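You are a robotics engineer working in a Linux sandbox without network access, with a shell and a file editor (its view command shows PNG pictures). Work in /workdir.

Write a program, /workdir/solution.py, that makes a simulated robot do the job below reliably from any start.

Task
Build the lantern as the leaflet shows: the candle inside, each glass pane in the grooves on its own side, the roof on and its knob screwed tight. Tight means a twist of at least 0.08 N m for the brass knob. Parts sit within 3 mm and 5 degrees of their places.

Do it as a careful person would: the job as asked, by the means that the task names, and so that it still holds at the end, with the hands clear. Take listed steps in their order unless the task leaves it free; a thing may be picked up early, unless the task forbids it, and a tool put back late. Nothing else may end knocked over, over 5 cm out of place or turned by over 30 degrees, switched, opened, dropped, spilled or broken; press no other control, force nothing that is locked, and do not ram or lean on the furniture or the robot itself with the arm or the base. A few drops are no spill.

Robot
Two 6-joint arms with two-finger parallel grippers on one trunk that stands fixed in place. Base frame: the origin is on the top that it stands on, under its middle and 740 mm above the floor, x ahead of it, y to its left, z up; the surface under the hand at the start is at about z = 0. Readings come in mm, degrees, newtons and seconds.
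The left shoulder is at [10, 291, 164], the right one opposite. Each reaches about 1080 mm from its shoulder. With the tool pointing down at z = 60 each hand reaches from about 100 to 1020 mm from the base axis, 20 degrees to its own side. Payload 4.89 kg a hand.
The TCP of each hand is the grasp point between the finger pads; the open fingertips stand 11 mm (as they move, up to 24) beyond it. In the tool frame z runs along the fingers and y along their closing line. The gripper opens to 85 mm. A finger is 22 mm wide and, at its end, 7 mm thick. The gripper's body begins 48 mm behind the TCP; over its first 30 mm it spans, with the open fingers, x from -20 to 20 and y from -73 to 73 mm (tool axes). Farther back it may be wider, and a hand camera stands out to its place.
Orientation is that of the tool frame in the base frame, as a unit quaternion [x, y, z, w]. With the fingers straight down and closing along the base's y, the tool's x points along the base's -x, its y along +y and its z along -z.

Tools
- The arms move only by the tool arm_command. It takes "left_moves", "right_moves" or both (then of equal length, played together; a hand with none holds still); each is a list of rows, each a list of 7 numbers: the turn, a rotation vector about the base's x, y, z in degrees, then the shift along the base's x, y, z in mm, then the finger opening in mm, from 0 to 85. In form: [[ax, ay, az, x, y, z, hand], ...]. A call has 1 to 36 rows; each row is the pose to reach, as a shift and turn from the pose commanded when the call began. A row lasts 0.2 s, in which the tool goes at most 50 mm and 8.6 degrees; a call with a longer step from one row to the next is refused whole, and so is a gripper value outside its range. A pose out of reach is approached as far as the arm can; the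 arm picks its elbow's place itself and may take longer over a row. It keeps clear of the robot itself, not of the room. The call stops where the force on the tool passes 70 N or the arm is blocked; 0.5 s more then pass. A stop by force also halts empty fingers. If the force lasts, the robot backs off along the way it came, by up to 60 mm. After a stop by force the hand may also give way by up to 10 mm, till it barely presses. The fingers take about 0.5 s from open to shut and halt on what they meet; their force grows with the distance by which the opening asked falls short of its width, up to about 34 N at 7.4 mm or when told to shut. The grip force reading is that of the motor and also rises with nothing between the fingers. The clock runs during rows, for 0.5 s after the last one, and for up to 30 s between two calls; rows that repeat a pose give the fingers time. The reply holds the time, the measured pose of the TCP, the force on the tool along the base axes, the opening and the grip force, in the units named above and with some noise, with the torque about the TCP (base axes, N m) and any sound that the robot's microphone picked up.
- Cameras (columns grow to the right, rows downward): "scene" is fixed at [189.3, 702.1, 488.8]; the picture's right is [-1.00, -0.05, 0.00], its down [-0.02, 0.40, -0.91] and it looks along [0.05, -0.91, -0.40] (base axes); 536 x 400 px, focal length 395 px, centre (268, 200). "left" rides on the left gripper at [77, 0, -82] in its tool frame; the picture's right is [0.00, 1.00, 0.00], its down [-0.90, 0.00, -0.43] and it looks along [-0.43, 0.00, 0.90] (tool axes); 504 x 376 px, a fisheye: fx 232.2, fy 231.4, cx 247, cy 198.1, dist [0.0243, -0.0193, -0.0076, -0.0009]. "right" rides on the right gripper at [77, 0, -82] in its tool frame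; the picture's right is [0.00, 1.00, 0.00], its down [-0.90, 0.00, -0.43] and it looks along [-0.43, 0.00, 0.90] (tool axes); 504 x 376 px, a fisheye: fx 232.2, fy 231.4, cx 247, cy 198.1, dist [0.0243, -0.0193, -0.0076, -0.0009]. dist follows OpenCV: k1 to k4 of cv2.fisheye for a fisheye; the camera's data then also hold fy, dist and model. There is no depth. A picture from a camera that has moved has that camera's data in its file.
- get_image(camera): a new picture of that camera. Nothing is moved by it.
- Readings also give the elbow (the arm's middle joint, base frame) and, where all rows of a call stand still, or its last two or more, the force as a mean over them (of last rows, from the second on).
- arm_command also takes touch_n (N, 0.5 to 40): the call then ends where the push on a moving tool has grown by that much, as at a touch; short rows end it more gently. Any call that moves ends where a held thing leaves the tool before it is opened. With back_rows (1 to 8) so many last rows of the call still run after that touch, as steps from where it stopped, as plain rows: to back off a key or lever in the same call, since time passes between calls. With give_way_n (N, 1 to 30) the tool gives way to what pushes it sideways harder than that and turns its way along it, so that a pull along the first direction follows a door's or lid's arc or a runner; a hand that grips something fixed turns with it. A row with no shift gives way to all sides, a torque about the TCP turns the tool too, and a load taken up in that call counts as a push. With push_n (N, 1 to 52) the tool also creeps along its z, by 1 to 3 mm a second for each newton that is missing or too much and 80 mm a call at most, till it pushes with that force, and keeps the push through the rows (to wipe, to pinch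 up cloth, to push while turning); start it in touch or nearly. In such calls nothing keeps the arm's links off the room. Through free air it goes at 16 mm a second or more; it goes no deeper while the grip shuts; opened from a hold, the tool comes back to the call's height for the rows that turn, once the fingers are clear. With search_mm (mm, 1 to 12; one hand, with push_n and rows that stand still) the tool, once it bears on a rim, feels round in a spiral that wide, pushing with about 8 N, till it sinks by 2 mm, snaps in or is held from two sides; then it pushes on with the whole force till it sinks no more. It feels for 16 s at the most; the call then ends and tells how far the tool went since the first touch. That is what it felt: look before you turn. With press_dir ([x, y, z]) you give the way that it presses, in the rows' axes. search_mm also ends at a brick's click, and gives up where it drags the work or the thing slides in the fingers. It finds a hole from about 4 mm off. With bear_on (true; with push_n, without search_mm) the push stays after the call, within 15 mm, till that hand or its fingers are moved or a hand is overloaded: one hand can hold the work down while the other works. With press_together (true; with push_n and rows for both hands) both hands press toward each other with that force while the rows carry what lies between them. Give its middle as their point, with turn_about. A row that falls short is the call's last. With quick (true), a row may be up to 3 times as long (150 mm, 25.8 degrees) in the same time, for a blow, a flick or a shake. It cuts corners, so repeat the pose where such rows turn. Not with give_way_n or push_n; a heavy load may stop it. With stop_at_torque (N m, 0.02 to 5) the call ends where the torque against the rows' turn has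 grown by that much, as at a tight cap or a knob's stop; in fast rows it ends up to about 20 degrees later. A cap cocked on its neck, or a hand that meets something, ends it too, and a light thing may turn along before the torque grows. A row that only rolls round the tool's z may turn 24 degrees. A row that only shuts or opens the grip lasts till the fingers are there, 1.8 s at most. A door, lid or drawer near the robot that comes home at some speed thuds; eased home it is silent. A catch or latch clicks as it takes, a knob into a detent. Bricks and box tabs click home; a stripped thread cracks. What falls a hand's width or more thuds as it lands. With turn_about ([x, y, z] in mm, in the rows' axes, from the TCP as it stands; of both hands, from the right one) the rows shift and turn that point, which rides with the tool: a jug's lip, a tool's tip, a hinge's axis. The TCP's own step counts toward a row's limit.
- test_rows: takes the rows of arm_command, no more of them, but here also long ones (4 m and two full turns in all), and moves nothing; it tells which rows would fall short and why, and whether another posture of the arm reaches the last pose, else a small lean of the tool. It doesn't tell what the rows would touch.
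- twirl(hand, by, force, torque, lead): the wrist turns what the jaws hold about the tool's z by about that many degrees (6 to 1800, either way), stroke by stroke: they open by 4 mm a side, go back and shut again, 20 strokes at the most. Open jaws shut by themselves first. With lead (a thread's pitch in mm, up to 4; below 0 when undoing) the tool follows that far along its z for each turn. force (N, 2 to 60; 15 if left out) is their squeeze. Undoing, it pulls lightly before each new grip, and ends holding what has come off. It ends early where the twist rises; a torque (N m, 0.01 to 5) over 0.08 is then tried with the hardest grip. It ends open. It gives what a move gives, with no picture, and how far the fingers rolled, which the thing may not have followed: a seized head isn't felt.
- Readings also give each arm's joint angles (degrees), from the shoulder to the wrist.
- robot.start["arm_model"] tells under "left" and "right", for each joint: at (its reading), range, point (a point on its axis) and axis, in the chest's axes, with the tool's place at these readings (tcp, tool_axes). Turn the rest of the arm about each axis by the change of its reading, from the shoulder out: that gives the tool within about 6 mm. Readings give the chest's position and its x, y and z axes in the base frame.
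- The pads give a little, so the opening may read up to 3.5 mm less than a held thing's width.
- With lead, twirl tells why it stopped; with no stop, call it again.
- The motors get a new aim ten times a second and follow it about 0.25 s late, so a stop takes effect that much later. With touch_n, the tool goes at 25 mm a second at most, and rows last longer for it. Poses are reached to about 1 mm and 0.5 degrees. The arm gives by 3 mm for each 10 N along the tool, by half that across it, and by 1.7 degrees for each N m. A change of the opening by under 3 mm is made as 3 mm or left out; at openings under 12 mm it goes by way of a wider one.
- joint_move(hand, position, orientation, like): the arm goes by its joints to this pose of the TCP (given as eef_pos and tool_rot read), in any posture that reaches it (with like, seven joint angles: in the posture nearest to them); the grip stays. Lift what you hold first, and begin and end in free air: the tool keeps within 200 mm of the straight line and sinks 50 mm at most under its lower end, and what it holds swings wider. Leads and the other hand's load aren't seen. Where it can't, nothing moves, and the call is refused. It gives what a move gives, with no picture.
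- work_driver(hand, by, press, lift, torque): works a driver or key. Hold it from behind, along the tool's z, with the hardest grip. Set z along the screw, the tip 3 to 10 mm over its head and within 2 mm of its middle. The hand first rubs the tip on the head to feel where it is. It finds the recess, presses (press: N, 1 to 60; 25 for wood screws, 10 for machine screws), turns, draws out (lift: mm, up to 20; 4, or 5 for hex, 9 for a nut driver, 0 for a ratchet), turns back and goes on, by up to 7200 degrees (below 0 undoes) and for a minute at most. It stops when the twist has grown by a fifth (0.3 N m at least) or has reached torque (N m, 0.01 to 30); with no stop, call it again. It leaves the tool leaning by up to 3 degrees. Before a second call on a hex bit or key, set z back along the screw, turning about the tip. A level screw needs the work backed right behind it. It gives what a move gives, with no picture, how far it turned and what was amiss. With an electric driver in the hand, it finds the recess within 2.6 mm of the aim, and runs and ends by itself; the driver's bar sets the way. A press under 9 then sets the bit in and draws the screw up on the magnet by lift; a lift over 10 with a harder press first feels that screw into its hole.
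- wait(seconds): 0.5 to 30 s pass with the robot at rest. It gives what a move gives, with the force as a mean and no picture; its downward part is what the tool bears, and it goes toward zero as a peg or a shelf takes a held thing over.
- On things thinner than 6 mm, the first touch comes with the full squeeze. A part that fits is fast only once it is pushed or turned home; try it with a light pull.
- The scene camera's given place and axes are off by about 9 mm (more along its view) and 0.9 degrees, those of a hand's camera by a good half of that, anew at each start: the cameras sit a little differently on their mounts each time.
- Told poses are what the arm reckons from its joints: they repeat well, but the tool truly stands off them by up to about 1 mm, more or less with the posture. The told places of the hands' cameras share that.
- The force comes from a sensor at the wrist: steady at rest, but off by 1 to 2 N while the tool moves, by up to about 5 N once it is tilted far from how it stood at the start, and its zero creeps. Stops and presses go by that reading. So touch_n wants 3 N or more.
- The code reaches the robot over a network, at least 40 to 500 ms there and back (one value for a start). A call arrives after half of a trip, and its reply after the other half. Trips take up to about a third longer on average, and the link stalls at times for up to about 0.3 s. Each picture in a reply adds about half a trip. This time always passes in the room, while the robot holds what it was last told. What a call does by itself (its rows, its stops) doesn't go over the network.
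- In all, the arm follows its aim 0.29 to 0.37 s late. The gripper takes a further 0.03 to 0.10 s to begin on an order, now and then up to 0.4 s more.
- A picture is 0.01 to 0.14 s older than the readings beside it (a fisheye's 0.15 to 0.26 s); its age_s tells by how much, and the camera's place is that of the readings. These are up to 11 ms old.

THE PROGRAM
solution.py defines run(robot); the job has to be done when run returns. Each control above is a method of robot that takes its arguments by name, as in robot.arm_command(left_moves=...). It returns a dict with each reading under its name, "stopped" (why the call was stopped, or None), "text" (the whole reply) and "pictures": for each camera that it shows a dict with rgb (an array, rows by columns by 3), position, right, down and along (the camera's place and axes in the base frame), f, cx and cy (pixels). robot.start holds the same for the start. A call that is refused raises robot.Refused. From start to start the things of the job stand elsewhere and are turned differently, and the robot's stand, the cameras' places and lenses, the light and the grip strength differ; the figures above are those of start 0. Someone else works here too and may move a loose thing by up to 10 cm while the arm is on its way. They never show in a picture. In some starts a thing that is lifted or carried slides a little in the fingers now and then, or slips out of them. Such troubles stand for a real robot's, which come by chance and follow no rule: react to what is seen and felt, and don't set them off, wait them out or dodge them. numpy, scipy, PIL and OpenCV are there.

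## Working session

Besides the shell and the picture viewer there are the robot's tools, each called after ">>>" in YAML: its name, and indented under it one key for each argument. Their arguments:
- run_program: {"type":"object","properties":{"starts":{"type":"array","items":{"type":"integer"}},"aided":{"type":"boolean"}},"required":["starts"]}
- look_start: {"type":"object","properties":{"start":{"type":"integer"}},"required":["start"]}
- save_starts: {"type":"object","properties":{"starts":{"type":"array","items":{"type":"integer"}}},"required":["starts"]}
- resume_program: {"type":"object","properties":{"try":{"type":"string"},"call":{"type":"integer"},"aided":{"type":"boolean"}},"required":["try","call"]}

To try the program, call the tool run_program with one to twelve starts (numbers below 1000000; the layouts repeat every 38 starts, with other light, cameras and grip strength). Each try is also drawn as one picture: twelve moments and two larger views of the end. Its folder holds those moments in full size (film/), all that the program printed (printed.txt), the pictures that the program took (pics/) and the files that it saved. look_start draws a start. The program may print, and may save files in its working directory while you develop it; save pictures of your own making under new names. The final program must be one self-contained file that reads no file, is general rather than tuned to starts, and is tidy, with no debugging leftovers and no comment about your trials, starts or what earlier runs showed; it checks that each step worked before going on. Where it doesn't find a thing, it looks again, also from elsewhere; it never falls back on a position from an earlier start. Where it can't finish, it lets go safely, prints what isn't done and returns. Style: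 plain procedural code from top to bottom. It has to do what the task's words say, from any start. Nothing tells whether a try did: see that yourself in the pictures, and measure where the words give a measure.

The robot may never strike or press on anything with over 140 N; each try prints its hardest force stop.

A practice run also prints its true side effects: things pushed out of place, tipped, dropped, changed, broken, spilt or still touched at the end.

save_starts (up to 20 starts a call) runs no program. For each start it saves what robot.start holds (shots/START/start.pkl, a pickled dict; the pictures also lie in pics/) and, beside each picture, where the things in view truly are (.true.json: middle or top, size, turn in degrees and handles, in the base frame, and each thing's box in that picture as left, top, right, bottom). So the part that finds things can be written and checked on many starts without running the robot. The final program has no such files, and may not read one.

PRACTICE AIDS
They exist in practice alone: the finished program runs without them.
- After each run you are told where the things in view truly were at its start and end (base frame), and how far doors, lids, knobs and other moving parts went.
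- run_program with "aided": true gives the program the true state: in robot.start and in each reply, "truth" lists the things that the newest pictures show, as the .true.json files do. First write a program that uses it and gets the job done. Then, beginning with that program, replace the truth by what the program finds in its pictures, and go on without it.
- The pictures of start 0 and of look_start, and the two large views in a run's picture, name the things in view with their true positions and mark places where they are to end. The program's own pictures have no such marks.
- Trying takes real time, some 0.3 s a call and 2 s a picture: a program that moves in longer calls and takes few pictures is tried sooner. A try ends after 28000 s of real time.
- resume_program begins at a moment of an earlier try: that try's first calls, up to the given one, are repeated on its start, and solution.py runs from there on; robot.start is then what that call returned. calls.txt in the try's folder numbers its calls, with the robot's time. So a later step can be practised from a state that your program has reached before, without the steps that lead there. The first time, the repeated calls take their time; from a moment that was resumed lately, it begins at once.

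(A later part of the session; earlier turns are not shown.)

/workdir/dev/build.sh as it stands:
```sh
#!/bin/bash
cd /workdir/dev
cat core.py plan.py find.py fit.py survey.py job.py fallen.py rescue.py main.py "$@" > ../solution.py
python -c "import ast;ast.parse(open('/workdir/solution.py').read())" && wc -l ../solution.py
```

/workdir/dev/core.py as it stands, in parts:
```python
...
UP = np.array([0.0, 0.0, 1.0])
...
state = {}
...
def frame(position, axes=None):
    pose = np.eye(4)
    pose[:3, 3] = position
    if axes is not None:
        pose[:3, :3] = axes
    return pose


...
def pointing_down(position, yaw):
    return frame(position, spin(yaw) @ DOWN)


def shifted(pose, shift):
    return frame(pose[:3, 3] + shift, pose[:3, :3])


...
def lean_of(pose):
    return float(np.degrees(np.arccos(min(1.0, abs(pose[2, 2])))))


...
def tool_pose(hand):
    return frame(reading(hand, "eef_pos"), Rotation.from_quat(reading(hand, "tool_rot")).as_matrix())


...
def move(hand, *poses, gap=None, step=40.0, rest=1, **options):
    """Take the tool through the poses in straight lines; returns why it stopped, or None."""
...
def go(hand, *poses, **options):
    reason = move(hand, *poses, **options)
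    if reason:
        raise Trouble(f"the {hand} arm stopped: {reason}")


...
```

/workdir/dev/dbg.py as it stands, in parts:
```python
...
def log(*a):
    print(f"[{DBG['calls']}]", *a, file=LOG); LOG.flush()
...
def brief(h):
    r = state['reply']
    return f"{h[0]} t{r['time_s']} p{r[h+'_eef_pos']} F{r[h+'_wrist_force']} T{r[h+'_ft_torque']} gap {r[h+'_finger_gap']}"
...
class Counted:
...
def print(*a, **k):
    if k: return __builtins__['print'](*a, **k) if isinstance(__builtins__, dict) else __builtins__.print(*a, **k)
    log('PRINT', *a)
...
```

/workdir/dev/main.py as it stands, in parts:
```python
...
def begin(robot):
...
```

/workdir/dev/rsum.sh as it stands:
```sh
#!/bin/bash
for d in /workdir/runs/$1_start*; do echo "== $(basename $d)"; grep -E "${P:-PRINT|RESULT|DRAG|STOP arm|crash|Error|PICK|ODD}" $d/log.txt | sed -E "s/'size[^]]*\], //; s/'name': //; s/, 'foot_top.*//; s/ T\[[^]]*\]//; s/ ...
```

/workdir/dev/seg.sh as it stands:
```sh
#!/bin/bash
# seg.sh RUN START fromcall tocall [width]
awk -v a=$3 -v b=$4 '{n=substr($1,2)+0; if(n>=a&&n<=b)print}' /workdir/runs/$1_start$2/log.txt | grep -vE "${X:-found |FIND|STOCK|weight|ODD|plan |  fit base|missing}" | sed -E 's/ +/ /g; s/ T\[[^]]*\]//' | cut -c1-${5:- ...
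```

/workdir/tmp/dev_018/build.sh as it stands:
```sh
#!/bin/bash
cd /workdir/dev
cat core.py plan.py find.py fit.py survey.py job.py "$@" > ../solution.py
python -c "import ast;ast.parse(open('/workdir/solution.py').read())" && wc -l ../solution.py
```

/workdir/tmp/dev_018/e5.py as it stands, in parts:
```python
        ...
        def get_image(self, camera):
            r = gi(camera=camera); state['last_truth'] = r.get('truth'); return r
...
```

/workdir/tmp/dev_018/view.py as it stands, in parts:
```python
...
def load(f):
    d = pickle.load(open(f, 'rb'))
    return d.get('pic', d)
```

```bash
cd /workdir; cat dev/fit.py dev/dbg.py dev/xdrop.py
```

```text
# ---------------------------------------------------------------- fitting a thing's edges to pictures

def box(x, y, low, high):
    return lattice([-x, x], [-y, y], [low, high])


def turned_body(*profile):
    return np.concatenate([ring(radius, z, 36) for radius, z in profile])


BODIES = {"post": np.r_[box(8, 8, 2.5, 130), box(5.5, 5.5, 0, 1)], "pane": box(41, 1.5, 0, 108), "roof": box(60, 60, 0, 13),
          "candle": turned_body((19, 0), (19, 16)),
          "knob": turned_body((7.5, 0), (11, 9.5), (12.8, 13), (12.8, 18), (11.8, 22), (9.5, 25), (6, 26))}
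HOLDER_TOP = {"post": 22, "pane": 20}
ENDS = {"post": (8, 2.5, 130, (-6, -4.5, 4.5, 6)), "pane": (41, 0, 108, (-0.6, 0, 0.6))}


def edge_points(corners, centre, pitch=0.75):
    """Points along a closed polygon; each row is the point, the edge's direction and its outer side."""
    rows = []
    for a, b in zip(corners, np.roll(corners, -1, 0)):
        count = max(1, int(np.linalg.norm(b - a) / pitch))
        points = a + (b - a) * ((np.arange(count) + 0.5) / count)[:, None]
        rows.append(np.stack(np.broadcast_arrays(points, (b - a) / np.linalg.norm(b - a), points - centre), 1))
    return np.concatenate(rows)


def outline(body, eye):
    """Silhouette of a convex body as seen from the eye."""
    centre = body.mean(0)
    axes = np.linalg.svd((centre - eye)[None])[2]
    local = (body - eye) @ axes.T
    hull = cv2.convexHull((local[:, 1:] / local[:, :1]).astype(np.float32), returnPoints=False)[:, 0]
    return edge_points(body[hull], centre)


def free_sockets():
    return [socket for socket in SOCKETS if not any(np.allclose(socket, place) for place in state["built"].values())]


def in_holder(pose):
    return 3 < pose[2, 3] < 9 and lean_of(pose) < 10


def body_of(name, pose):
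    """The points that span a thing, less the foot that a holder hides; of a lying post, those of its lit upper face."""
    body = BODIES[kind(name)].copy()
    if kind(name) == "post" and lean_of(pose) > 40:
        return body[body[:, 1] > 0]
    if kind(name) in ("post", "pane") and in_holder(pose):
        body[:, 2] = np.maximum(body[:, 2], HOLDER_TOP[kind(name)] - pose[2, 3])
    return body


def edges_of(name, pose, eye):
    """Edges of a thing that show from the eye, in its own frame; the lantern's are those of its upper parts."""
    eye = apply(np.linalg.inv(pose), eye)
    if name != "base":
        return outline(body_of(name, pose), eye)
    tops = ["roof"] if "roof" in state["built"] else [post for post in POSTS if post in state["built"]]
    return np.concatenate([outline(apply(state["built"][top], body_of(top, state["built"][top])), eye) for top in tops] +
                          [edge_points(apply(socket, ring(11.67, 18, 4, 45)), apply(socket, 18 * UP))
                           for socket in free_sockets()])


def lantern_at(pose):
    return {"base": pose, **{name: pose @ place for name, place in state["built"].items()}}


def screens_for(name, pose, view):
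    """Blocks that may hide a thing which stands at the pose."""
    if name == "base":
        return blocks({**state["things"], **view["load"], **lantern_at(pose)})
    return blocks({**state["things"], **view["load"]}, [name]) + blocks({name: pose})[1:]


def shade_of(name, pose, view):
    """A picture in which the thing is darker than what lies around it."""
    rgb = view["rgb"].astype(np.float32)
    if kind(name) == "post" and lean_of(pose) > 40:
        return np.log(rgb + 6) @ np.float32([-1, 2, -1])
    if name == "roof" or name == "base" and "roof" in state["built"]:
        return -np.log((rgb[..., 0] + 6) / (rgb[..., 1] + 6)) - 0.2 * np.log(rgb.mean(2) + 6)
    if kind(name) in ("base", "post"):
        return rgb.max(2) / np.percentile(rgb.max(2), 75)
    if name == "candle":
        return -0.5 * rgb[..., 2] / np.percentile(rgb[..., 2], 75)
    channel, sign = {"red": (0, -1), "green": (0, 1), "blue": (2, -1), "yellow": (2, 1), "knob": (2, 1)}[name]
    return sign * np.log((rgb[..., channel] + 20) / (rgb[..., 1] + 20))


def find_edges(view, shade, edges, reach):
    """For each model point, the nearby pixel at which the shade rises most toward the outer side."""
    pixels = project(view, edges[:, 0])
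    along = project(view, edges[:, 0] + 0.1 * edges[:, 1]) - pixels
    along /= np.linalg.norm(along, axis=1)[:, None] + 1e-9
    normal = along[:, ::-1] * [1, -1]
    normal *= np.sign(((project(view, edges[:, 0] + 0.01 * edges[:, 2]) - pixels) * normal).sum(1))[:, None]
    offsets = np.arange(-reach - 1, reach + 1.01, 0.25)
    spots = pixels[:, None] + offsets[None, :, None] * normal[:, None]
    profile = sum(sample(shade, spots + k * along[:, None], cv2.INTER_CUBIC) for k in (-0.8, 0, 0.8)) / 3
    rise = cv2.GaussianBlur(profile[:, 4:] - profile[:, :-4], (9, 1), 1.5)
    offsets = offsets[2:-2]
    best = np.argmax((rise * (1 - 0.4 * (offsets / (reach + 1)) ** 2))[:, 1:-1], 1) + 1
    before, peak, after = (rise[np.arange(len(best)), best + k] for k in (-1, 0, 1))
    bend = np.minimum(before - 2 * peak + after, -1e-9)
    found = offsets[best] + 0.25 * np.clip((before - after) / (2 * bend), -2, 2)
    return pixels + normal * found[:, None], normal, (peak > 0.03) & (np.abs(found) < reach)


def fit_edges(views, name, pose, spread, reaches=(5, 2.5, 1.5), about=None):
    """Pose at which a thing's edges lie on the pictured ones, and for each view the share of its edges that do.

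    spread tells how far it may be off along and about its own axes, or those of the frame about.
    """
    spread, about = vec(*spread), pose if about is None else about
    free = np.flatnonzero(spread)
    shades = [shade_of(name, pose, view) for view in views]

    def posed(values):
        full = np.zeros(6)
        full[free] = values[:-1]
        return moved(pose, about, full[:3], full[3:])

    def distances(values):
        return [((project(view, apply(posed(values), points)) - pixels) * normal).sum(1) + values[-1]
                for view, points, pixels, normal in seen]

    def misfit(values):
        apart = np.concatenate(distances(values)) / scatter
        return np.r_[np.sign(apart) * np.sqrt(np.log1p(apart ** 2) * 20 / len(apart)), values / np.r_[spread[free], 0.3]]

    values = np.zeros(len(free) + 1)
    for reach in reaches:
        seen, totals, now, scatter = [], [], posed(values), reach / 4
        for view, shade in zip(views, shades):
            edges = edges_of(name, now, view["pose"][:3, 3])
            points = apply(now, edges[:, 0])
            chosen = np.unique(np.round(project(view, points)), axis=0, return_index=True)[1]
            edges = edges[chosen[unhidden(view, points[chosen], screens_for(name, now, view))]]
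            if len(edges):
                placed = edges @ now[:3, :3].T + [now[:3, 3], np.zeros(3), np.zeros(3)]
                pixels, normal, good = find_edges(view, shade, placed, reach)
                seen.append((view, edges[good, 0], pixels[good], normal[good]))
                totals.append(len(edges))
        if sum(len(entry[1]) for entry in seen) < 15:
            return pose, np.zeros(1)
        values = least_squares(misfit, values, max_nfev=15).x
    state["last_fit"] = (views, seen, posed(values), values)
    return posed(values), np.array([(np.abs(apart) < 0.8).sum() for apart in distances(values)]) / np.maximum(totals, 15)


def colour_steps(view, points, offsets):
    """How sharply the colour changes down the picture through the points, where it does not do so beside them."""
    light, pixels = np.log(view["rgb"].astype(np.float32) + 20), project(view, points)
    beside = np.array([pixels[np.argmin(pixels[:, 0])] - [5, 0], pixels[np.argmax(pixels[:, 0])] + [5, 0]])
    profiles = [sample(light, line[:, None] + offsets[:, None] * [0, 1], cv2.INTER_CUBIC).mean(0) for line in (pixels, beside)]
    inner, outer = (cv2.GaussianBlur(np.gradient(profile, offsets, axis=0), (1, 21), 3) for profile in profiles)
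    steps = np.minimum(np.linalg.norm(inner, axis=1), np.linalg.norm(inner - outer, axis=1))
    return np.sqrt(steps / (steps.max() + 0.02))


def fit_ends(view, name, pose, about, spread):
    """Pose of a long part that the hand's camera sees end-on, from the three corners that show.

    spread tells how far it may be off along x and z and about y of the frame about.
    """
    half, foot, top, across = ENDS[kind(name)]
    foot = max(foot, body_of(name, pose)[:, 2].min())
    facing = pose @ standing([0, 0, 0], 90 * round(heading(apply(np.linalg.inv(pose), view["pose"][:3, 3])) / 90))
    trials = lattice(np.linspace(-2.5, 2.5, 15), np.linspace(-4.8, 0.2, 76), np.linspace(-2.5, 2.5, 61)) * spread
    sine, cosine = np.sin(np.radians(trials[:, 2])), np.cos(np.radians(trials[:, 2]))
    score = np.exp(-(trials[:, 1:] / [1.5, 0.7]) ** 2) @ [0.05, 0.4] - np.abs(trials / spread) ** [2, 1, 2] @ [0.08, 0.1, 0.08]
    offsets = np.arange(-70, 70, 0.25)
    for x, z, weight, blur in ((half, foot, 1.7, 0.1), (half, top, 1, 7), (-half, top, 1, 7)):
        a, b, c = apply(np.linalg.inv(about) @ facing, [x, 0, z])
        corners = np.stack([trials[:, 0] + a * cosine + c * sine, b + 0 * sine, trials[:, 1] + c * cosine - a * sine], 1)
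        rows = (project(view, apply(about, corners)) - project(view, apply(about, [a, b, c])))[:, 1]
        steps = gaussian_filter1d(colour_steps(view, apply(facing, lattice([x], across, [z])), offsets), blur)
        score += weight * np.interp(rows, offsets, steps, 0, 0)
    x, z, pitch = trials[np.argmax(score)]
    return moved(pose, about, [x, 0, z], [0, pitch, 0])


def groove_evidence(views, pose):
    """For each side of a post, how strongly the pictures show a groove in its top and one along its face."""
    evidence = np.zeros((2, 4))
    for view in views:
        light = np.log(view["rgb"].astype(np.float32).mean(2) + 6)
        for side in range(4):
            face = pose @ standing([0, 0, 0], 90 * side)
            eye = apply(np.linalg.inv(face), view["pose"][:3, 3])
            lines = [lattice([5, 6, 7], [0], [130])]
            if eye[0] > 40:
                lines.append(lattice([8], [0], np.arange(80, 128, 4)))
            for where, line in enumerate(lines):
                points = apply(face, line + lattice([0], [0, -5, 5], [0])[:, None])
                seen = unhidden(view, points[0], blocks(state["things"]))
                middle, left, right = sample(light, project(view, points))
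                if seen.any():
                    evidence[where, side] += np.minimum(np.abs(middle - left), np.abs(middle - right))[seen].mean()
    return evidence


def turn_to_grooves(views, pose):
    """A post's pose, turned so that its two grooves face along its own x and y."""
    notches, furrows = groove_evidence(views, pose)
    if not in_holder(pose) and np.sort(notches)[2:].sum() < 0.55:
        raise Trouble("a post has no grooves at its upper end")
    lead = notches + furrows - np.roll(notches + furrows, 2)
    sureness = np.minimum(lead, np.roll(lead, -1))
    if sureness.max() < 0.05:
        raise Trouble("cannot tell where a post's grooves are")
    return pose @ standing([0, 0, 0], 90 * np.argmax(sureness))

# ---- dev instrumentation (not part of the final program)
import pickle, time, traceback, copy
np.set_printoptions(suppress=True, linewidth=250, precision=2)
LOG = open('log.txt', 'a'); DBG = {'n': 0, 'calls': 0, 'truth': {}, 'quiet': 0}
def log(*a):
    print(f"[{DBG['calls']}]", *a, file=LOG); LOG.flush()
def ps(p):
    return f"{np.round(p[:3,3],2)} y{yaw_of(p):.2f} l{np.round(np.degrees(p[:2,2]),2)}"
def brief(h):
    r = state['reply']
    return f"{h[0]} t{r['time_s']} p{r[h+'_eef_pos']} F{r[h+'_wrist_force']} T{r[h+'_ft_torque']} gap {r[h+'_finger_gap']}"
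def snapshot():
    return copy.deepcopy({k: v for k, v in state.items() if k not in ('robot', 'reply', 'last_fit', 'views')})
def hook(name, before=None, after=None):
    inner = globals()[name]
    def outer(*a, **k):
        if before: before(*a, **k)
        r = inner(*a, **k)
        if after: after(r, *a, **k)
        return r
    globals()[name] = outer
class Counted:
    def __init__(self, robot): self.robot = robot; self.Refused = robot.Refused; self.start = robot.start
    def __getattr__(self, k):
        def call(**a):
            DBG['calls'] += 1
            r = getattr(self.robot, k)(**a)
            if k == 'get_image': DBG['truth'] = r.get('truth')
            if r.get('stopped') and 'touch_n' not in a or r.get('stopped') and 'as was asked' not in r['stopped']: log('STOP', k, r['stopped'][:110])
            extra = {x: y for x, y in r.items() if not x.startswith(('left', 'right', 'chest', 'time', 'truth', 'pictures', 'text', 'stopped', 'taken'))}
            if extra: log('EXTRA', k, extra)
            return r
        return call
def after_look(v, hand):
    DBG['n'] += 1; v['id'] = DBG['n']; v['hand'] = hand; v['truth'] = DBG['truth']
    pickle.dump({**v, 'state': snapshot()}, open(f"v{DBG['n']:03d}.pkl", 'wb'))
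hook('look', after=after_look)
TN = {'base': 'lantern base', 'candle': 'battery candle', 'knob': 'brass knob', 'roof': 'copper roof', 'post': 'grooved post', 'pane': 'glass pane'}
def versus(name, pose, views):
    T = [t for v in views for t in (v.get('truth') or []) if t['name'] == TN.get(kind(name))]
    if not T: return ''
    c = apply(pose, UP * {'base': 15, 'candle': 17, 'knob': 13, 'roof': 32, 'post': 65, 'pane': 54}[kind(name)])
    t = min(T[::-1], key=lambda t: np.linalg.norm(c - t['centre']))
    return f"| err {np.round(c - t['centre'], 1)} yaw {wrap(yaw_of(pose) - t['yaw'], 90) if name not in ('candle', 'knob') else 0:.1f} tilt {t['tilt']}"
def after_fit(r, views, name, pose, spread, *a, **k):
    if not DBG['quiet']:
        d = np.linalg.inv(pose) @ r[0]
        log(f"  fit {name} v{[v.get('id') for v in views]} s{spread[0]} q{r[1]} d{np.round(d[:3,3],2)} r{np.round(turn_of(d[:3,:3]),2)} {ps(r[0])}", versus(name, r[0], views))
hook('fit_edges', after=after_fit)
def quiet(*a, **k): DBG['quiet'] += 1
def after_refine(r, name, pose, views):
    DBG['quiet'] -= 1; log(f"  found {name} score {DBG['score']:.2f} moved {gap_between(pose, r[0])[0]:.1f} q{r[1].mean():.2f} {ps(r[0])}", versus(name, r[0], views))
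hook('refine', quiet, after_refine)
hook('best_match', after=lambda r, *a, **k: DBG.update(score=r[1]))
hook('calibrate', after=lambda r, v: log('cal', *r))
hook('find_all', before=lambda views: log('FIND', [v.get('id') for v in views]), after=lambda r, v: log('missing', [n for n in (*PARTS, 'leaflet') if n not in state['things']]))
def before_take(name):
    log('TAKE', name, f"cpu {time.process_time():.0f}"); pickle.dump(snapshot(), open(f"state{DBG['calls']}.pkl", 'wb'))
hook('take', before_take)
hook('put', lambda h: log('PUT', h, 'grip', ps(state[h]['held']['grip'])))
hook('weight_on', after=lambda r, h: log('  weight', round(r, 2)))
hook('shows', after=lambda r, name, pose, view: log('  shows', name, r, kind(name) == 'pane' and votes([view], apply(pose, lattice([-28, -14, 0, 14, 28], [0], [40, 70, 98]))[None], blocks(state['things'], [name]))[..., COLOURS.index(name)].mean()))
hook('best_grip', after=lambda r, name, places: name != 'red' and log('  plan', name, round(r[0], 1), r[1], f'lean {lean_of(r[2]):.0f}'))
hook('groove_evidence', after=lambda r, *a: log('  grooves', r.ravel()))
def after_sink(r, h, name, seat, poses):
    part = tool_pose(h) @ np.linalg.inv(state[h]['held']['grip']); d = (part - seat)[:3, 3] @ tool_pose(h)[:3, :3]
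    log(f"  peck {name} off {np.round(d[:2],1)} -> above {r:.1f}", brief(h))
hook('sink', after=after_sink)
def after_ends(r, view, name, pose, about, spread):
    d = np.linalg.inv(about) @ r @ np.linalg.inv(pose) @ about
    log(f"  ends {name} v{view['id']} d{np.round(d[[0,2],3],1)} pitch {turn_of(d[:3,:3])[1]:.1f}", versus(name, r, [view]))
hook('fit_ends', after=after_ends)
hook('spot_fallen', after=lambda r, name, views: log('SPOT', name, np.round(r[0][:3, 3]), f'yaw {yaw_of(r[0]):.0f} score {r[1]:.2f}'))
hook('search_pose', after=lambda r, name, views, spot: log('  search', name, [v['id'] for v in views], np.round(waist_of(name, r)[:3, 3], 1), f'tilt {tilt_of(r):.1f}', versus(name, r, views)))
hook('right_way_up', before=lambda name, pose, views: name not in ('roof', 'knob') and log('  top', np.round(ends_evidence(name, pose, views) if kind(name) == 'post' else [top_evidence(name, pose, v) for v in views], 2)))
hook('pick_up', before=lambda name, pose, views: log('PICK', name, f'tilt {tilt_of(pose):.1f}'), after=lambda r, *a: log('  picked', r, brief(state['hand'])))
hook('push_free', before=lambda name, pose: log('DRAG', name), after=lambda r, *a: log('  dragged', brief(state['hand'])))
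hook('turn_over', before=lambda pose: log('TURN', f'tilt {tilt_of(pose):.1f}'), after=lambda r, *a: log('  turned', r, brief(state['hand'])))
hook('set_down', before=lambda h: log('  set down', brief(h), f"lean {lean_of(state[h]['aim']):.0f} to", ps(state[h]['held']['from'])))
def before_over(h):
    log('HAND OVER', brief(h), ps(state[h]['held']['grip'])); pickle.dump(snapshot(), open(f"state{DBG['calls']}.pkl", 'wb'))
hook('hand_over', before_over, lambda r, h: log('  handed', brief(OTHER[h])))
hook('recover', lambda name: pickle.dump({**snapshot(), 'views': state['views']}, open(f"state{DBG['calls']}.pkl", 'wb')))
def print(*a, **k):
    if k: return __builtins__['print'](*a, **k) if isinstance(__builtins__, dict) else __builtins__.print(*a, **k)
    log('PRINT', *a)
def before_stock(*a):
    h = state['hand']; held = state[h]['held']
    log('STOCK', brief(h), held and held['name'])
hook('take_stock', before_stock)
def after_overview(views, hand, *a):
    if DBG['n'] > 16:
        T = {(t['name'], tuple(t['centre'])): t for v in views for t in v['truth'] or []}
        for t in T.values():
            if 'holder' not in t['name'] and 'leaf' not in t['name'] and (t['tilt'] > 4 or t['foot_top_z'][0] < 2 and t['name'] in ('grooved post', 'glass pane')): log('  ODD', t)
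hook('overview', after=after_overview)
_run = run
def run(robot):
    try: _run(Counted(robot)); log('END ok', state['reply']['time_s'], f"cpu {time.process_time():.0f}")
    except Exception: log('END crash', traceback.format_exc())
# experiment: let each part fall on its way up or in transit, recover it and go on till it is built
def drop(name, rng):
    T=state['things']; h=state['hand']; lvl=travel_height(GRIP_HEIGHT[kind(name)])
    a=raised(state[h]['aim'],lvl)
    if rng.random()<0.35: b=at_level(a,rng.uniform(state[h]['aim'][2,3]+40,lvl+20)); a=state[h]['aim']; step=35
    else:
        go(h,a); step=30
        d=(T['base'][:3,3]-a[:3,3])*[1,1,0]; n=np.linalg.norm(d); b=shifted(a,d/n*rng.uniform(30,max(60,n-20))+vec(*rng.normal(0,15,2),0))
        b=frame(b[:3,3],spin(rng.uniform(-25,25))@b[:3,:3])
        if clearance(h,[b],30).min()<0: b=frame([330,0,lvl],a[:3,:3]); travel(h,b); a=b; b=shifted(b,vec(60,0,0))
    P=steps_between(a,b,min(step,gap_between(a,b)[0]/4)); rows=[row_to(a,p,0 if k<len(P)-2 else WIDTH[kind(name)]+14) for k,p in enumerate(P)]
    order('arm_command',**{h+'_moves':rows+[rows[-1]]*3}); state[h].update(aim=tool_pose(h),gap=60.0,held=None); state['failed grips'].clear()
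    log('DROPPED',name,ps(b))
_work_on=work_on; DONE=set()
def work_on(name):
    held=state[state['hand']]['held']
    if held and held['by top'] and name in NAMES and name not in DONE:
        DONE.add(name); drop(name,np.random.default_rng(int(abs(state['things']['base'][0,3]*100))+SEED+PARTS.index(name))); raise Trouble('DROP')
    _work_on(name)
    if name in state['built'] and name in DONE: log('RESULT',name)
SEED=5; NAMES=["post 2","post 3",*PANES,"roof","knob"]
```

```bash
cd /workdir; P="PRINT|RESULT|DRAG|STOP arm|crash|Error|PICK|TURN" W=120 dev/rsum.sh 044 70
```

```text
== 044_start16
[152] post 2: DROP.
[225] RESULT post 2
[243] post 3: DROP.
[292] PICK post 3 tilt 91.4
[339] RESULT post 3
[395] red: DROP.
[452] PICK red tilt 102.3
[508] RESULT red
[526] yellow: DROP.
[581] PICK yellow tilt 89.9
[635] RESULT yellow
[653] green: DROP.
[704] PICK green tilt 89.0
[704] DRAG green
[704] green: no arm can get at the green.
[757] PICK green tilt 89.2
[757] DRAG green
[757] green: no arm can get at the green.
[808] PICK green tilt 89.3
[808] DRAG green
[808] green: no arm can get at the green.
[859] PICK green tilt 89.2
[859] DRAG green
[859] green: no arm can get at the green.
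[912] PICK green tilt 88.8
[912] DRAG green
[912] green: no arm can get at the green.
[965] PICK green tilt 89.0
[965] DRAG green
[965] green: no arm can get at the green.
[1018] PICK green tilt 89.2
[1018] DRAG green
[1018] green: no arm can get at the green.
[1071] PICK green tilt 89.4
[1071] DRAG green
[1071] green: no arm can get at the green.
[1124] PICK green tilt 89.3
[1124] DRAG green
[1124] green: no arm can get at the green.
[1177] PICK green tilt 89.6
[1177] DRAG green
[1177] green: no arm can get at the green.
[1230] PICK green tilt 89.0
[1230] DRAG green
[1230] green: no arm can get at the green.
[1232] PRINT Not done: these parts are not in the lantern: green, blue, roof, knob
[1232] PRINT Not done: the knob is not screwed tight.
== 044_start23
[150] post 2: DROP.
[207] PICK post 2 tilt 90.0
[265] RESULT post 2
[282] post 3: DROP.
[355] RESULT post 3
[412] red: DROP.
[467] PICK red tilt 101.9
[521] RESULT red
[538] yellow: DROP.
[622] RESULT yellow
[640] green: DROP.
[695] PICK green tilt 101.7
[753] RESULT green
[770] blue: DROP.
[860] RESULT blue
[877] roof: DROP.
[934] PICK roof tilt 42.4
[934] DRAG roof
[940] roof: the roof had to be pushed into the open.
[997] PICK roof tilt 137.3
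[997] DRAG roof
[1005] roof: the roof had to be pushed into the open.
[1060] PICK roof tilt 137.3
[1060] DRAG roof
[1065] STOP arm_command stopped in row 19 (right hand): the force on the tool passed its limit at 70 N (the readings are
[1068] roof: the roof had to be pushed into the open.
[1123] PICK roof tilt 137.4
[1123] DRAG roof
[1128] STOP arm_command stopped in row 19 (right hand): the force on the tool passed its limit at 70 N (the readings are
[1131] roof: the roof had to be pushed into the open.
[1186] PICK roof tilt 42.3
[1186] DRAG roof
[1194] roof: the roof had to be pushed into the open.
[1249] PICK roof tilt 42.4
[1249] DRAG roof
[1256] roof: the roof had to be pushed into the open.
[1307] PICK roof tilt 43.1
[1307] DRAG roof
[1314] roof: the roof had to be pushed into the open.
[1369] PICK roof tilt 137.5
[1369] DRAG roof
[1377] roof: the roof had to be pushed into the open.
[1434] PICK roof tilt 137.5
[1434] DRAG roof
[1440] roof: the roof had to be pushed into the open.
[1497] PICK roof tilt 42.2
[1497] DRAG roof
[1503] roof: the roof had to be pushed into the open.
[1552] PICK roof tilt 42.4
[1552] DRAG roof
[1558] roof: the roof had to be pushed into the open.
[1560] PRINT Not done: these parts are not in the lantern: roof, knob
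[1560] PRINT Not done: the knob is not screwed tight.
== 044_start33
[155] post 2: DROP.
[208] PICK post 2 tilt 89.6
[208] DRAG post 2
[214] post 2: the post 2 had to be pushed into the open.
[271] PICK post 2 tilt 89.7
[271] DRAG post 2
[274] STOP arm_command stopped in row 19 (left hand): the force on the tool passed its limit at 70 N (the readings are f
[277] post 2: the post 2 had to be pushed into the open.
[334] PICK post 2 tilt 90.0
[395] RESULT post 2
[413] post 3: DROP.
[464] DRAG post 3
[469] post 3: the post 3 had to be pushed into the open.
[526] PICK post 3 tilt 89.6
[581] RESULT post 3
[639] red: DROP.
[694] PICK red tilt 90.1
[744] RESULT red
[761] yellow: DROP.
[810] PICK yellow tilt 9.6
[840] RESULT yellow
[867] green: DROP.
[920] PICK green tilt 55.1
[932] STOP arm_command stopped in row 8 (right hand): the held thing left the tool; the commanded pose is now the measur
[932] green: the right arm stopped: stopped in row 8 (right hand): the held thing left the tool; the commanded pose is n
[988] PICK green tilt 89.8
[1043] RESULT green
[1061] blue: DROP.
[1110] DRAG blue
[1110] blue: no arm can get at the blue.
[1202] blue: the blue is not where it was.
[1251] PICK blue tilt 173.4
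[1251] DRAG blue
[1256] blue: the blue had to be pushed into the open.
[1305] PICK blue tilt 76.6
[1305] DRAG blue
[1311] blue: the blue had to be pushed into the open.
[1360] PICK blue tilt 89.6
[1360] DRAG blue
[1366] blue: the blue had to be pushed into the open.
[1423] PICK blue tilt 95.9
[1423] DRAG blue
[1431] blue: the blue had to be pushed into the open.
[1486] PICK blue tilt 89.5
[1486] DRAG blue
[1494] blue: the blue had to be pushed into the open.
[1549] PICK blue tilt 94.5
[1549] DRAG blue
[1557] blue: the blue had to be pushed into the open.
[1612] PICK blue tilt 89.6
[1612] DRAG blue
[1620] blue: the blue had to be pushed into the open.
[1675] PICK blue tilt 89.8
[1725] RESULT blue
[1743] roof: DROP.
[1837] RESULT roof
[1854] knob: DROP.
[1915] TURN tilt 174.4
[1925] knob: the knob had to be turned over.
[1987] TURN tilt 60.5
[1997] knob: the knob had to be turned over.
[2095] RESULT knob
[2131] PRINT The lantern is built and its knob is tight.
== 044_start7
[156] post 2: DROP.
[229] RESULT post 2
[248] post 3: DROP.
[321] RESULT post 3
[375] red: DROP.
[432] PICK red tilt 106.2
[432] DRAG red
[438] red: the red had to be pushed into the open.
[495] PICK red tilt 100.9
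[495] DRAG red
[495] red: no arm can get at the red.
[552] PICK red tilt 101.1
[552] DRAG red
[558] red: the red had to be pushed into the open.
[615] PICK red tilt 101.6
[615] DRAG red
[623] red: the red had to be pushed into the open.
[678] PICK red tilt 89.9
[694] STOP arm_command stopped in row 11 (left hand): the held thing left the tool; the commanded pose is now the measur
[694] red: the left arm stopped: stopped in row 11 (left hand): the held thing left the tool; the commanded pose is now 
[750] PICK red tilt 90.0
[759] STOP arm_command stopped in row 4 (right hand): the held thing left the tool; the commanded pose is now the measur
[759] red: the right arm stopped: stopped in row 4 (right hand): the held thing left the tool; the commanded pose is now
[815] PICK red tilt 90.1
[869] RESULT red
[888] yellow: DROP.
[939] PICK yellow tilt 77.7
[939] DRAG yellow
[945] yellow: the yellow had to be pushed into the open.
[1002] PICK yellow tilt 90.9
[1002] DRAG yellow
[1010] yellow: the yellow had to be pushed into the open.
[1065] PICK yellow tilt 90.0
[1065] DRAG yellow
[1071] yellow: the yellow had to be pushed into the open.
[1128] PICK yellow tilt 90.5
[1138] STOP arm_command stopped in row 5 (left hand): the held thing left the tool; the commanded pose is now the measur
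[1138] yellow: the left arm stopped: stopped in row 5 (left hand): the held thing left the tool; the commanded pose is n
[1196] PICK yellow tilt 90.0
[1205] STOP arm_command stopped in row 4 (left hand): the held thing left the tool; the commanded pose is now the measur
[1205] yellow: the left arm stopped: stopped in row 4 (left hand): the held thing left the tool; the commanded pose is n
[1263] PICK yellow tilt 90.2
[1316] RESULT yellow
[1334] green: DROP.
[1389] PICK green tilt 90.2
[1389] DRAG green
[1395] green: the green had to be pushed into the open.
[1452] PICK green tilt 90.8
[1452] DRAG green
[1458] green: the green had to be pushed into the open.
[1511] PICK green tilt 90.8
[1511] DRAG green
[1517] green: the green had to be pushed into the open.
[1570] PICK green tilt 89.9
[1570] DRAG green
[1576] green: the green had to be pushed into the open.
[1629] PICK green tilt 90.4
[1629] DRAG green
[1635] green: the green had to be pushed into the open.
[1688] PICK green tilt 90.0
[1688] DRAG green
[1694] green: the green had to be pushed into the open.
[1752] PICK green tilt 91.5
[1752] DRAG green
[1758] green: the green had to be pushed into the open.
[1811] PICK green tilt 89.7
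[1811] DRAG green
[1817] green: the green had to be pushed into the open.
[1874] PICK green tilt 90.2
[1874] DRAG green
```

```bash
cd /workdir; dev/seg.sh 044 33 262 277 260; echo; sed -n '265,280p' runs/044_start33/calls.txt | cut -c1-260; echo; dev/seg.sh 044 23 1055 1068 260;  sed -n '1058,1070p' runs/044_start23/calls.txt | cut -c1-260
```

```text
[262] EXTRA wait {'head pan, tilt': [20.1, 67.2]}
[263] search post 2 [54, 55, 56] [265.1 120.5 8.2] tilt 90.2 | err [-1.9 0.5 0.2] yaw -0.5 tilt 90
[264] EXTRA arm_command {'head pan, tilt': [20.1, 67.2]}
[265] EXTRA arm_command {'head pan, tilt': [20.1, 67.2]}
[266] EXTRA wait {'head pan, tilt': [20.1, 67.2]}
[268] EXTRA arm_command {'head pan, tilt': [20.1, 67.2]}
[269] EXTRA arm_command {'head pan, tilt': [20.1, 67.2]}
[270] EXTRA wait {'head pan, tilt': [20.1, 67.2]}
[271] search post 2 [54, 55, 56, 57, 58] [264.9 118.7 8.5] tilt 89.5 | err [-2.1 -1.3 0.5] yaw 0.1 tilt 90
[271] fit post 2 v[54, 55, 56, 57, 58] s3 q[0.76 0.76 0.74 0.69 0.66] d[-0.69 -0.68 0.72] r[ 0.21 -0.11 -0. ] [235.47 61.58 7.31] y152.00 l[26.9 50.59] | err [-1. -1. -0.4] yaw -0.0 tilt 90
[271] top [0.98 1. ]
[271] PICK post 2 tilt 89.7
[271] picked False l t500.2 p[306.1, 65.0, 60.0] F[0.2, -0.2, -0.1] gap 85.3
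[271] DRAG post 2
[272] EXTRA arm_command {'head pan, tilt': [20.1, 67.2]}
[273] EXTRA arm_command {'head pan, tilt': [20.1, 67.2]}
[274] STOP arm_command stopped in row 19 (left hand): the force on the tool passed its limit at 70 N (the readings are from after the
[274] EXTRA arm_command {'head pan, tilt': [20.1, 67.2], 'stops so far': '1, the hardest at 70 N'}
[275] EXTRA arm_command {'head pan, tilt': [20.1, 67.2], 'stops so far': '1, the hardest at 70 N'}
[276] EXTRA arm_command {'head pan, tilt': [20.1, 67.2], 'stops so far': '1, the hardest at 70 N'}
[277] EXTRA arm_command {'head pan, tilt': [20.1, 67.2], 'stops so far': '1, the hardest at 70 N'}
[277] dragged l t526.5 p[274.5, 149.7, 74.3] F[-0.2, 0.0, -1.0] gap 0.0
[277] PRINT At the post 2: the post 2 had to be pushed into the open.

265 489.4 s arm_command
266 490.5 s wait
267 490.6 s get_image
268 492.4 s arm_command
269 499.1 s arm_command
270 500.2 s wait
271 500.2 s get_image
272 511.5 s arm_command
273 514.6 s arm_command
274 518.9 s arm_command
275 520.0 s arm_command
276 524.4 s arm_command
277 526.5 s arm_command
278 528.0 s wait
279 529.5 s arm_command
280 533.5 s arm_command

[1060] search roof [202, 203, 204, 205, 206] [ 209. -263.5 20.4] tilt 137.2 | err [0.2 0.2 2. ] yaw -0.9 tilt 138
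[1060] fit roof v[202, 203, 204, 205, 206] s3 q[0.95 0.87 0.68 0.87 0.97] d[-0.89 -0.48 1.08] r[ 0.09 -0.13 -0.1 ] [ 219.68 -237.88 49.03] y-111.74 l[-14.26 -36.15] | err [ 0.7 -0.1 0.5] yaw -0.7 tilt 138
[1060] PICK roof tilt 137.3
[1060] picked False l t1909.8 p[171.6, -249.8, 59.3] F[0.5, -0.4, -0.2] gap 85.2
[1060] DRAG roof
[1065] STOP arm_command stopped in row 19 (right hand): the force on the tool passed its limit at 70 N (the readings are from after th
[1065] EXTRA arm_command {'stops so far': '1, the hardest at 70 N'}
[1066] EXTRA arm_command {'stops so far': '1, the hardest at 70 N'}
[1067] EXTRA arm_command {'stops so far': '1, the hardest at 70 N'}
[1068] EXTRA arm_command {'stops so far': '1, the hardest at 70 N'}
[1068] dragged r t1945.5 p[275.6, -241.8, 74.6] F[0.6, -0.7, -0.9] gap 0.0
[1068] PRINT At the roof: the roof had to be pushed into the open.
1058 1908.7 s arm_command
1059 1909.8 s wait
1060 1909.9 s get_image
1061 1924.0 s arm_command
1062 1929.2 s arm_command
1063 1930.4 s arm_command
1064 1934.6 s arm_command
1065 1939.0 s arm_command
1066 1940.1 s arm_command
1067 1943.3 s arm_command
1068 1945.5 s arm_command
1069 1947.1 s wait
1070 1948.7 s arm_command
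```

```bash
cd /workdir; dev/seg.sh 044 7 676 695 230; echo; dev/seg.sh 044 7 748 760 230; echo;  dev/seg.sh 044 7 813 835 230; echo; dev/seg.sh 044 7 1126 1139 230; ls runs/044_start7 | head -20
```

```text
[678] search red [134, 135, 136, 137, 138] [ 462.9 -100.5 2.3] tilt 90.1 | err [0.9 0.5 0.3] yaw -0.3 tilt 90
[678] fit red v[134, 135, 136, 137, 138] s3 q[0.84 0.96 0.98 0.66 0.89] d[-0.22 -1.27 0.06] r[-0.16 0.02 0.81] [418.72 -69.56 1.13] y54.75 l[ 46.79 -33.06] | err [ 0.8 0.3 -0.8] yaw -0.2 tilt 90
[678] top [0.86 0.85 0.85 0.86 0.85]
[678] PICK red tilt 89.9
[682] fit red v[139] s2 q[0.87] d[ 0.21 -0.05 0.49] r[ 0.13 -0.01 -0. ] [419.24 -69.66 1.45] y54.74 l[ 46.79 -33.07] | err [ 1.3 0.2 -0.7] yaw -0.3 tilt 90
[691] picked True l t1369.0 p[440.1, -84.2, 41.1] F[0.3, -0.1, -0.6] gap 82.1
[691] HAND OVER l t1369.0 p[440.1, -84.2, 41.1] F[0.3, -0.1, -0.6] gap 82.1 [ 0. 10.91 26. ] y-90.00 l[ 0. -57.3]
[694] STOP arm_command stopped in row 11 (left hand): the held thing left the tool; the commanded pose is now the measured one
[694] EXTRA arm_command {'heard': 'thud'}
[694] PRINT At the red: the left arm stopped: stopped in row 11 (left hand): the held thing left the tool; the commanded pose is now the measured one.

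[750] search red [148, 149, 150, 151, 152] [188.4 -29.6 2.5] tilt 90.3 | err [1.4 0.4 0.5] yaw -0.5 tilt 90
[750] fit red v[148, 149, 150, 151, 152] s3 q[0.87 0.78 0.98 0.94 0.83] d[-0.38 -1.19 -0.27] r[-0.27 0.41 1.19] [242.71 -28.7 1.61] y-89.10 l[-57.29 -0.9 ] | err [ 1.7 0.5 -0.4] yaw -0.1 tilt 90
[750] top [-0.86 -0.86 -0.86 -0.86 -0.86]
[750] PICK red tilt 90.0
[754] fit red v[153] s2 q[0.97] d[ 0.3 -0.17 -0.12] r[-0.04 -0.07 0. ] [134.6 -30.1 1.33] y90.83 l[57.29 0.83] | err [ 1.6 0.7 -0.6] yaw -0.2 tilt 90
[758] picked True r t1512.5 p[189.0, -29.3, 40.8] F[0.3, -0.4, -0.2] gap 82.1
[758] HAND OVER r t1512.5 p[189.0, -29.3, 40.8] F[0.3, -0.4, -0.2] gap 82.1 [-0. 11.03 54. ] y-90.00 l[ 0. -57.3]
[759] STOP arm_command stopped in row 4 (right hand): the held thing left the tool; the commanded pose is now the measured one
[759] EXTRA arm_command {'heard': 'thud'}
[759] PRINT At the red: the right arm stopped: stopped in row 4 (right hand): the held thing left the tool; the commanded pose is now the measured one.

[815] search red [162, 163, 164, 165, 166] [188.2 -30.1 2.5] tilt 91.0 | err [ 1.2 -0.1 0.5] yaw 0.1 tilt 90
[815] fit red v[162, 163, 164, 165, 166] s3 q[0.87 0.76 0.8 0.91 0.75] d[-0.38 -1.63 -0.3 ] r[-0.9 0.18 -0.2 ] [133.86 -30.58 1.83] y90.32 l[57.29 0.32] | err [ 0.9 -0.3 -0.3] yaw 0.3 tilt 90
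[815] top [0.85 0.86 0.85 0.86 0.86]
[815] PICK red tilt 90.1
[819] fit red v[167] s2 q[0.96] d[ 0.54 -0.21 -0.03] r[ 0.01 -0.06 0. ] [133.83 -30.03 1.29] y90.26 l[57.3 0.26] | err [ 0.8 0.2 -0.7] yaw 0.3 tilt 90
[823] picked True l t1650.6 p[187.6, -29.5, 40.6] F[0.7, 0.5, -1.2] gap 82.1
[823] HAND OVER l t1650.6 p[187.6, -29.5, 40.6] F[0.7, 0.5, -1.2] gap 82.1 [ 0. 10.91 54. ] y-90.00 l[ 0. -57.3]
[830] fit red v[168] s2 q[0.86] d[-0.02 -1.62 0. ] r[-0.71 0. -0.42] [391.3 -5.77 296.59] y59.51 l[-0.67 0.12] | err [0.7 0.3 0.6] yaw -0.5 tilt 0
[834] fit red v[168, 169] s2 q[0.86 0.58] d[-0.03 -0.13 -0. ] r[-0.08 -0. 0.18] [391.39 -5.87 296.59] y59.69 l[-0.74 0.16] | err [0.7 0.3 0.6] yaw -0.3 tilt 0

[1128] search yellow [223, 224, 225, 226, 227] [265.7 167.2 2.5] tilt 89.4 | err [-0.3 0.2 0.5] yaw 0.9 tilt 90
[1128] fit yellow v[223, 224, 225, 226, 227] s3 q[0.83 0.87 0.62 0.84 0.7 ] d[-0.2 0.37 0.86] r[ 1.19 -0.62 -1.72] [299.77 208.01 2.27] y-40.72 l[-37.38 -43.42] | err [-1.5 0.1 -0.2] yaw 0.3 tilt 90
[1128] top [0.86 0.85 0.85 0.86 0.86]
[1128] PICK yellow tilt 90.5
[1132] fit yellow v[228] s2 q[0.77] d[ 0.24 -0.1 0.44] r[-0.09 -0.11 -0. ] [299.66 207.52 1.4 ] y-40.84 l[-37.47 -43.35] | err [-1.7 -0.3 -0.5] yaw 0.2 tilt 90
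[1136] picked True l t2320.4 p[264.3, 166.6, 40.8] F[1.1, 0.9, -2.1] gap 82.1
[1136] HAND OVER l t2320.4 p[264.3, 166.6, 40.8] F[1.1, 0.9, -2.1] gap 82.1 [ 0. 10.81 54. ] y-90.00 l[ 0. -57.3]
[1138] STOP arm_command stopped in row 5 (left hand): the held thing left the tool; the commanded pose is now the measured one
[1138] EXTRA arm_command {'heard': 'thud'}
[1138] PRINT At the yellow: the left arm stopped: stopped in row 5 (left hand): the held thing left the tool; the commanded pose is now the measured one.
calls.txt
film
film.png
log.txt
pics
printed.txt
solution.py
state1045.pkl
state1106.pkl
state1136.pkl
state1174.pkl
state1204.pkl
state1241.pkl
state1271.pkl
state1316.pkl
state1369.pkl
state138.pkl
state1430.pkl
state1493.pkl
state1552.pkl
```

```bash
cd /workdir; cat > dev/z.py <<'EOF'
def run(robot):
    begin(robot); h='right'
    log(robot.start['text'][:300])
    go(h, pointing_down([330,-100,300],0), gap=0)
    for z0 in (28, 29, 27, 30.5, 26):
        for rest in (1, 0):
            start=pointing_down([330,-100,z0],0)
            go(h, shifted(start,45*UP))
            r=move(h, start, shifted(start,-9*UP), step=3, touch_n=3.5, rest=rest)
            log(z0, rest, r, brief(h))
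    go(h, shifted(start,45*UP))
EOF
dev/build.sh dbg.py z.py; python - <<'EOF'
import json,glob
for f in glob.glob('/workdir/shots/0/pics/*scene*.true.json'):
    for t in json.load(open(f)) if isinstance(json.load(open(f)),list) else json.load(open(f)).get('things',[]): print(t['name'],t['centre'])
EOF
```

```text
1922 ../solution.py
lantern base [328.0, -80.0, 15.0]
grooved post [401.0, -240.0, 71.0]
grooved post [394.0, -288.0, 71.0]
grooved post [387.0, -335.0, 71.0]
grooved post [380.0, -383.0, 71.0]
battery candle [198.0, -81.0, 17.0]
glass pane [130.0, 69.0, 60.0]
glass pane [255.0, 194.0, 60.0]
glass pane [132.0, 183.0, 60.0]
glass pane [287.0, 85.0, 60.0]
copper roof [213.0, -368.0, 32.0]
brass knob [397.0, -447.0, 13.0]
lantern leaflet [601.0, -19.0, 133.0]
post holder [390.0, -312.0, 11.0]
pane holder [271.0, 139.0, 10.0]
```

```bash
cd /workdir; sed -i 's/330,-100/470,-150/g' dev/z.py; dev/build.sh dbg.py z.py
```

```text
1922 ../solution.py
```

>>> run_program:
  starts: [0]
  aided: true

```text
start 0: the program ran to its end; ended at 63 s after 22 calls; force stops 0; side effects: none; picture: runs/045_start0/film.png
truly, at the start (base frame, mm): lantern base middle [328.0, -80.0, 15.0], turned -77.0 degrees; grooved post middle [401.0, -240.0, 71.0], turned 82.0 degrees; grooved post middle [394.0, -288.0, 71.0], turned 172.0 degrees; grooved post middle [387.0, -335.0, 71.0], turned 82.0 degrees; grooved post middle [380.0, -383.0, 71.0], turned 172.0 degrees; battery candle middle [198.0, -81.0, 17.0], turned 165.0 degrees; glass pane middle [130.0, 69.0, 60.0], turned -91.0 degrees; glass pane middle [255.0, 194.0, 60.0], turned -75.0 degrees; glass pane middle [132.0, 183.0, 60.0], turned -91.0 degrees; glass pane middle [287.0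, 85.0, 60.0], turned -75.0 degrees; copper roof middle [213.0, -368.0, 32.0], turned -139.0 degrees; brass knob middle [397.0, -447.0, 13.0], turned 119.0 degrees; lantern leaflet middle [601.0, -19.0, 133.0], turned -98.0 degrees; post holder middle [390.0, -312.0, 11.0], turned -98.0 degrees; pane holder middle [271.0, 139.0, 10.0], turned -75.0 degrees
truly, at the end (base frame, mm): lantern base middle [328.0, -80.0, 15.0], turned -77.0 degrees; grooved post middle [401.0, -240.0, 71.0], turned 82.0 degrees; grooved post middle [394.0, -288.0, 71.0], turned 172.0 degrees; grooved post middle [387.0, -335.0, 71.0], turned 82.0 degrees; grooved post middle [380.0, -383.0, 71.0], turned 172.0 degrees; battery candle middle [198.0, -81.0, 17.0], turned 165.0 degrees; glass pane middle [130.0, 69.0, 60.0], turned -91.0 degrees; glass pane middle [255.0, 194.0, 60.0], turned -75.0 degrees; glass pane middle [132.0, 183.0, 60.0], turned -91.0 degrees; glass pane middle [287.0, 85.0, 60.0], turned -75.0 degrees; copper roof middle [213.0, -368.0, 32.0], turned -139.0 degrees; brass knob middle [397.0, -447.0, 13.0], turned 119.0 degrees; lantern leaflet middle [601.0, -19.0, 133.0], turned -98.0 degrees; post holder middle [390.0, -312.0, 11.0], turned -98.0 degrees; pane holder middle [271.0, 139.0, 10.0], turned -75.0 degrees; pane holder middle [130.0, 126.0, 10.0], turned -91.0 degrees
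```

```bash
cd /workdir; cut -c1-330 runs/045_start0/log.txt | grep -v "head pan"; grep -n "" runs/044_start33/printed.txt | head; grep "\[274\] STOP" runs/044_start33/log.txt
```

```text
[0] time_s: 0.0
left_eef_pos: [607.5, 65.0, 268.0]
left_tool_rot: [0.0, 1.0, 0.0, 0.0]
left_wrist_force: [0.0, 0.0, 0.0]
left_ft_torque: [0.0, 0.0, 0.0]
left_finger_gap: 85.1
left_gripper_force: 0.0
left_joint angles: [21.1, 20.6, 0.0, 76.9, 97.6, 90.0, 21.1]
left_elbow: [196.8, 360.1, 562.0]
right_eef_
[0] 28 1 stopped in row 19 (right hand): the force on the tool changed by as much as was asked; the commanded pose now lies on the row's line, as far along as the tool got r t8.6 p[469.7, -149.8, 23.9] F[0.4, 0.0, 1.0] T[0.0, 0.04, 0.01] gap 0.0
[0] 28 0 stopped in row 18 (right hand): the force on the tool changed by as much as was asked; the commanded pose now lies on the row's line, as far along as the tool got r t14.4 p[469.6, -150.0, 23.9] F[0.0, -0.2, 1.4] T[0.04, 0.01, 0.0] gap 0.0
[0] 29 1 stopped in row 19 (right hand): the force on the tool changed by as much as was asked; the commanded pose now lies on the row's line, as far along as the tool got r t20.4 p[471.0, -150.0, 23.8] F[0.4, 0.2, 1.1] T[-0.01, 0.02, 0.01] gap 0.0
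[0] 29 0 stopped in row 18 (right hand): the force on the tool changed by as much as was asked; the commanded pose now lies on the row's line, as far along as the tool got r t26.2 p[469.8, -150.1, 23.9] F[0.0, 0.1, 1.5] T[-0.01, 0.0, -0.01] gap 0.0
[0] 27 1 stopped in row 18 (right hand): the force on the tool changed by as much as was asked; the commanded pose now lies on the row's line, as far along as the tool got r t32.1 p[470.0, -150.3, 23.7] F[0.2, 0.2, 0.9] T[0.0, 0.03, 0.01] gap 0.0
[0] 27 0 stopped in row 18 (right hand): the force on the tool changed by as much as was asked; the commanded pose now lies on the row's line, as far along as the tool got r t37.9 p[470.4, -149.6, 23.7] F[0.1, 0.0, 1.2] T[0.01, 0.01, 0.01] gap 0.0
[0] 30.5 1 stopped in row 19 (right hand): the force on the tool changed by as much as was asked; the commanded pose now lies on the row's line, as far along as the tool got r t43.9 p[469.8, -150.5, 23.9] F[-0.1, -0.1, 1.5] T[0.01, 0.01, 0.02] gap 0.0
[0] 30.5 0 stopped in row 18 (right hand): the force on the tool changed by as much as was asked; the commanded pose now lies on the row's line, as far along as the tool got r t49.8 p[469.9, -150.0, 23.7] F[0.1, 0.1, 1.0] T[-0.01, 0.04, 0.03] gap 0.0
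[0] 26 1 stopped in row 18 (right hand): the force on the tool changed by as much as was asked; the commanded pose now lies on the row's line, as far along as the tool got r t55.6 p[470.0, -150.0, 24.1] F[0.0, -0.2, 1.2] T[0.05, -0.01, 0.01] gap 0.0
[0] 26 0 stopped in row 18 (right hand): the force on the tool changed by as much as was asked; the commanded pose now lies on the row's line, as far along as the tool got r t61.2 p[470.6, -149.9, 23.9] F[0.2, 0.1, 1.2] T[-0.01, 0.02, 0.0] gap 0.0
[274] STOP arm_command stopped in row 19 (left hand): the force on the tool passed its limit at 70 N (the readings are from after the
```

```bash
cd /workdir; cat > dev/z.py <<'EOF'
def run(robot):
    robot=Counted(robot)
    state.update(robot=robot, reply=robot.start)
    h='left'; p=tool_pose(h); state[h]={'aim':p,'gap':0.0}
    log(brief(h), f"lean {lean_of(p):.1f}", p[:3,2], robot.start['left_joint angles'])
    start=p@frame(45*UP)
    r=move(h,start,step=3,touch_n=3.5); log(r,brief(h))
    for k in range(9):
        r=move(h,shifted(state[h]['aim'],-UP),step=3,touch_n=3.5); log(r and r[:70],brief(h))
        if r: break
    v=robot.get_image(camera='left'); v=robot.get_image(camera='scene')
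EOF
dev/build.sh dbg.py z.py
```

```text
1922 ../solution.py
```

>>> resume_program:
  try: "044_start33"
  call: 273
  aided: true

```text
start 33: the program ran to its end; ended at 525 s after 8 calls; force stops 0; side effects: none; picture: runs/046_start33/film.png
truly, at the start (base frame, mm): lantern base middle [173.0, 125.0, 15.0], turned 157.0 degrees; grooved post middle [289.0, -77.0, 71.0], turned 89.0 degrees; grooved post middle [288.0, -125.0, 71.0], turned 179.0 degrees; grooved post middle [287.0, -173.0, 71.0], turned 89.0 degrees; grooved post middle [286.0, -221.0, 71.0], turned 179.0 degrees; battery candle middle [373.0, -189.0, 17.0], turned -176.0 degrees; glass pane middle [208.0, 297.0, 60.0], turned -81.0 degrees; glass pane middle [372.0, 296.0, 60.0], turned -86.0 degrees; glass pane middle [191.0, 410.0, 60.0], turned -81.0 degrees; glass pane middle [383.0, 182.0, 60.0], turned -86.0 degrees; copper roof middle [155.0, -71.0, 32.0], turned -20.0 degrees; brass knob middle [285.0, 24.0, 13.0], turned 63.0 degrees; lantern leaflet middle [556.0, 175.0, 133.0], turned -88.0 degrees; pane holder middle [377.0, 239.0, 10.0], turned -86.0 degrees; post holder middle [287.0, -149.0, 11.0], turned -91.0 degrees
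truly, at the end (base frame, mm): lantern base middle [173.0, 125.0, 15.0], turned 156.0 degrees; grooved post middle [288.0, -77.0, 71.0], turned 89.0 degrees; grooved post middle [196.0, 66.0, 69.0], turned 66.0 degrees; grooved post middle [267.0, 120.0, 8.0], turned -28.0 degrees; grooved post middle [287.0, -221.0, 71.0], turned 179.0 degrees; battery candle middle [172.0, 125.0, 39.0], turned 130.0 degrees; glass pane middle [208.0, 297.0, 60.0], turned -81.0 degrees; glass pane middle [372.0, 296.0, 60.0], turned -86.0 degrees; glass pane middle [191.0, 410.0, 60.0], turned -81.0 degrees; glass pane middle [383.0, 182.0, 60.0], turned -86.0 degrees; copper roof middle [155.0, -71.0, 32.0], turned -20.0 degrees; brass knob middle [285.0, 23.0, 13.0], turned 63.0 degrees; pane holder middle [377.0, 239.0, 10.0], turned -86.0 degrees; pane holder middle [198.0, 353.0, 10.0], turned -81.0 degrees; lantern leaflet middle [556.0, 175.0, 133.0], turned -88.0 degrees; post holder middle [288.0, -149.0, 11.0], turned -91.0 degrees
```

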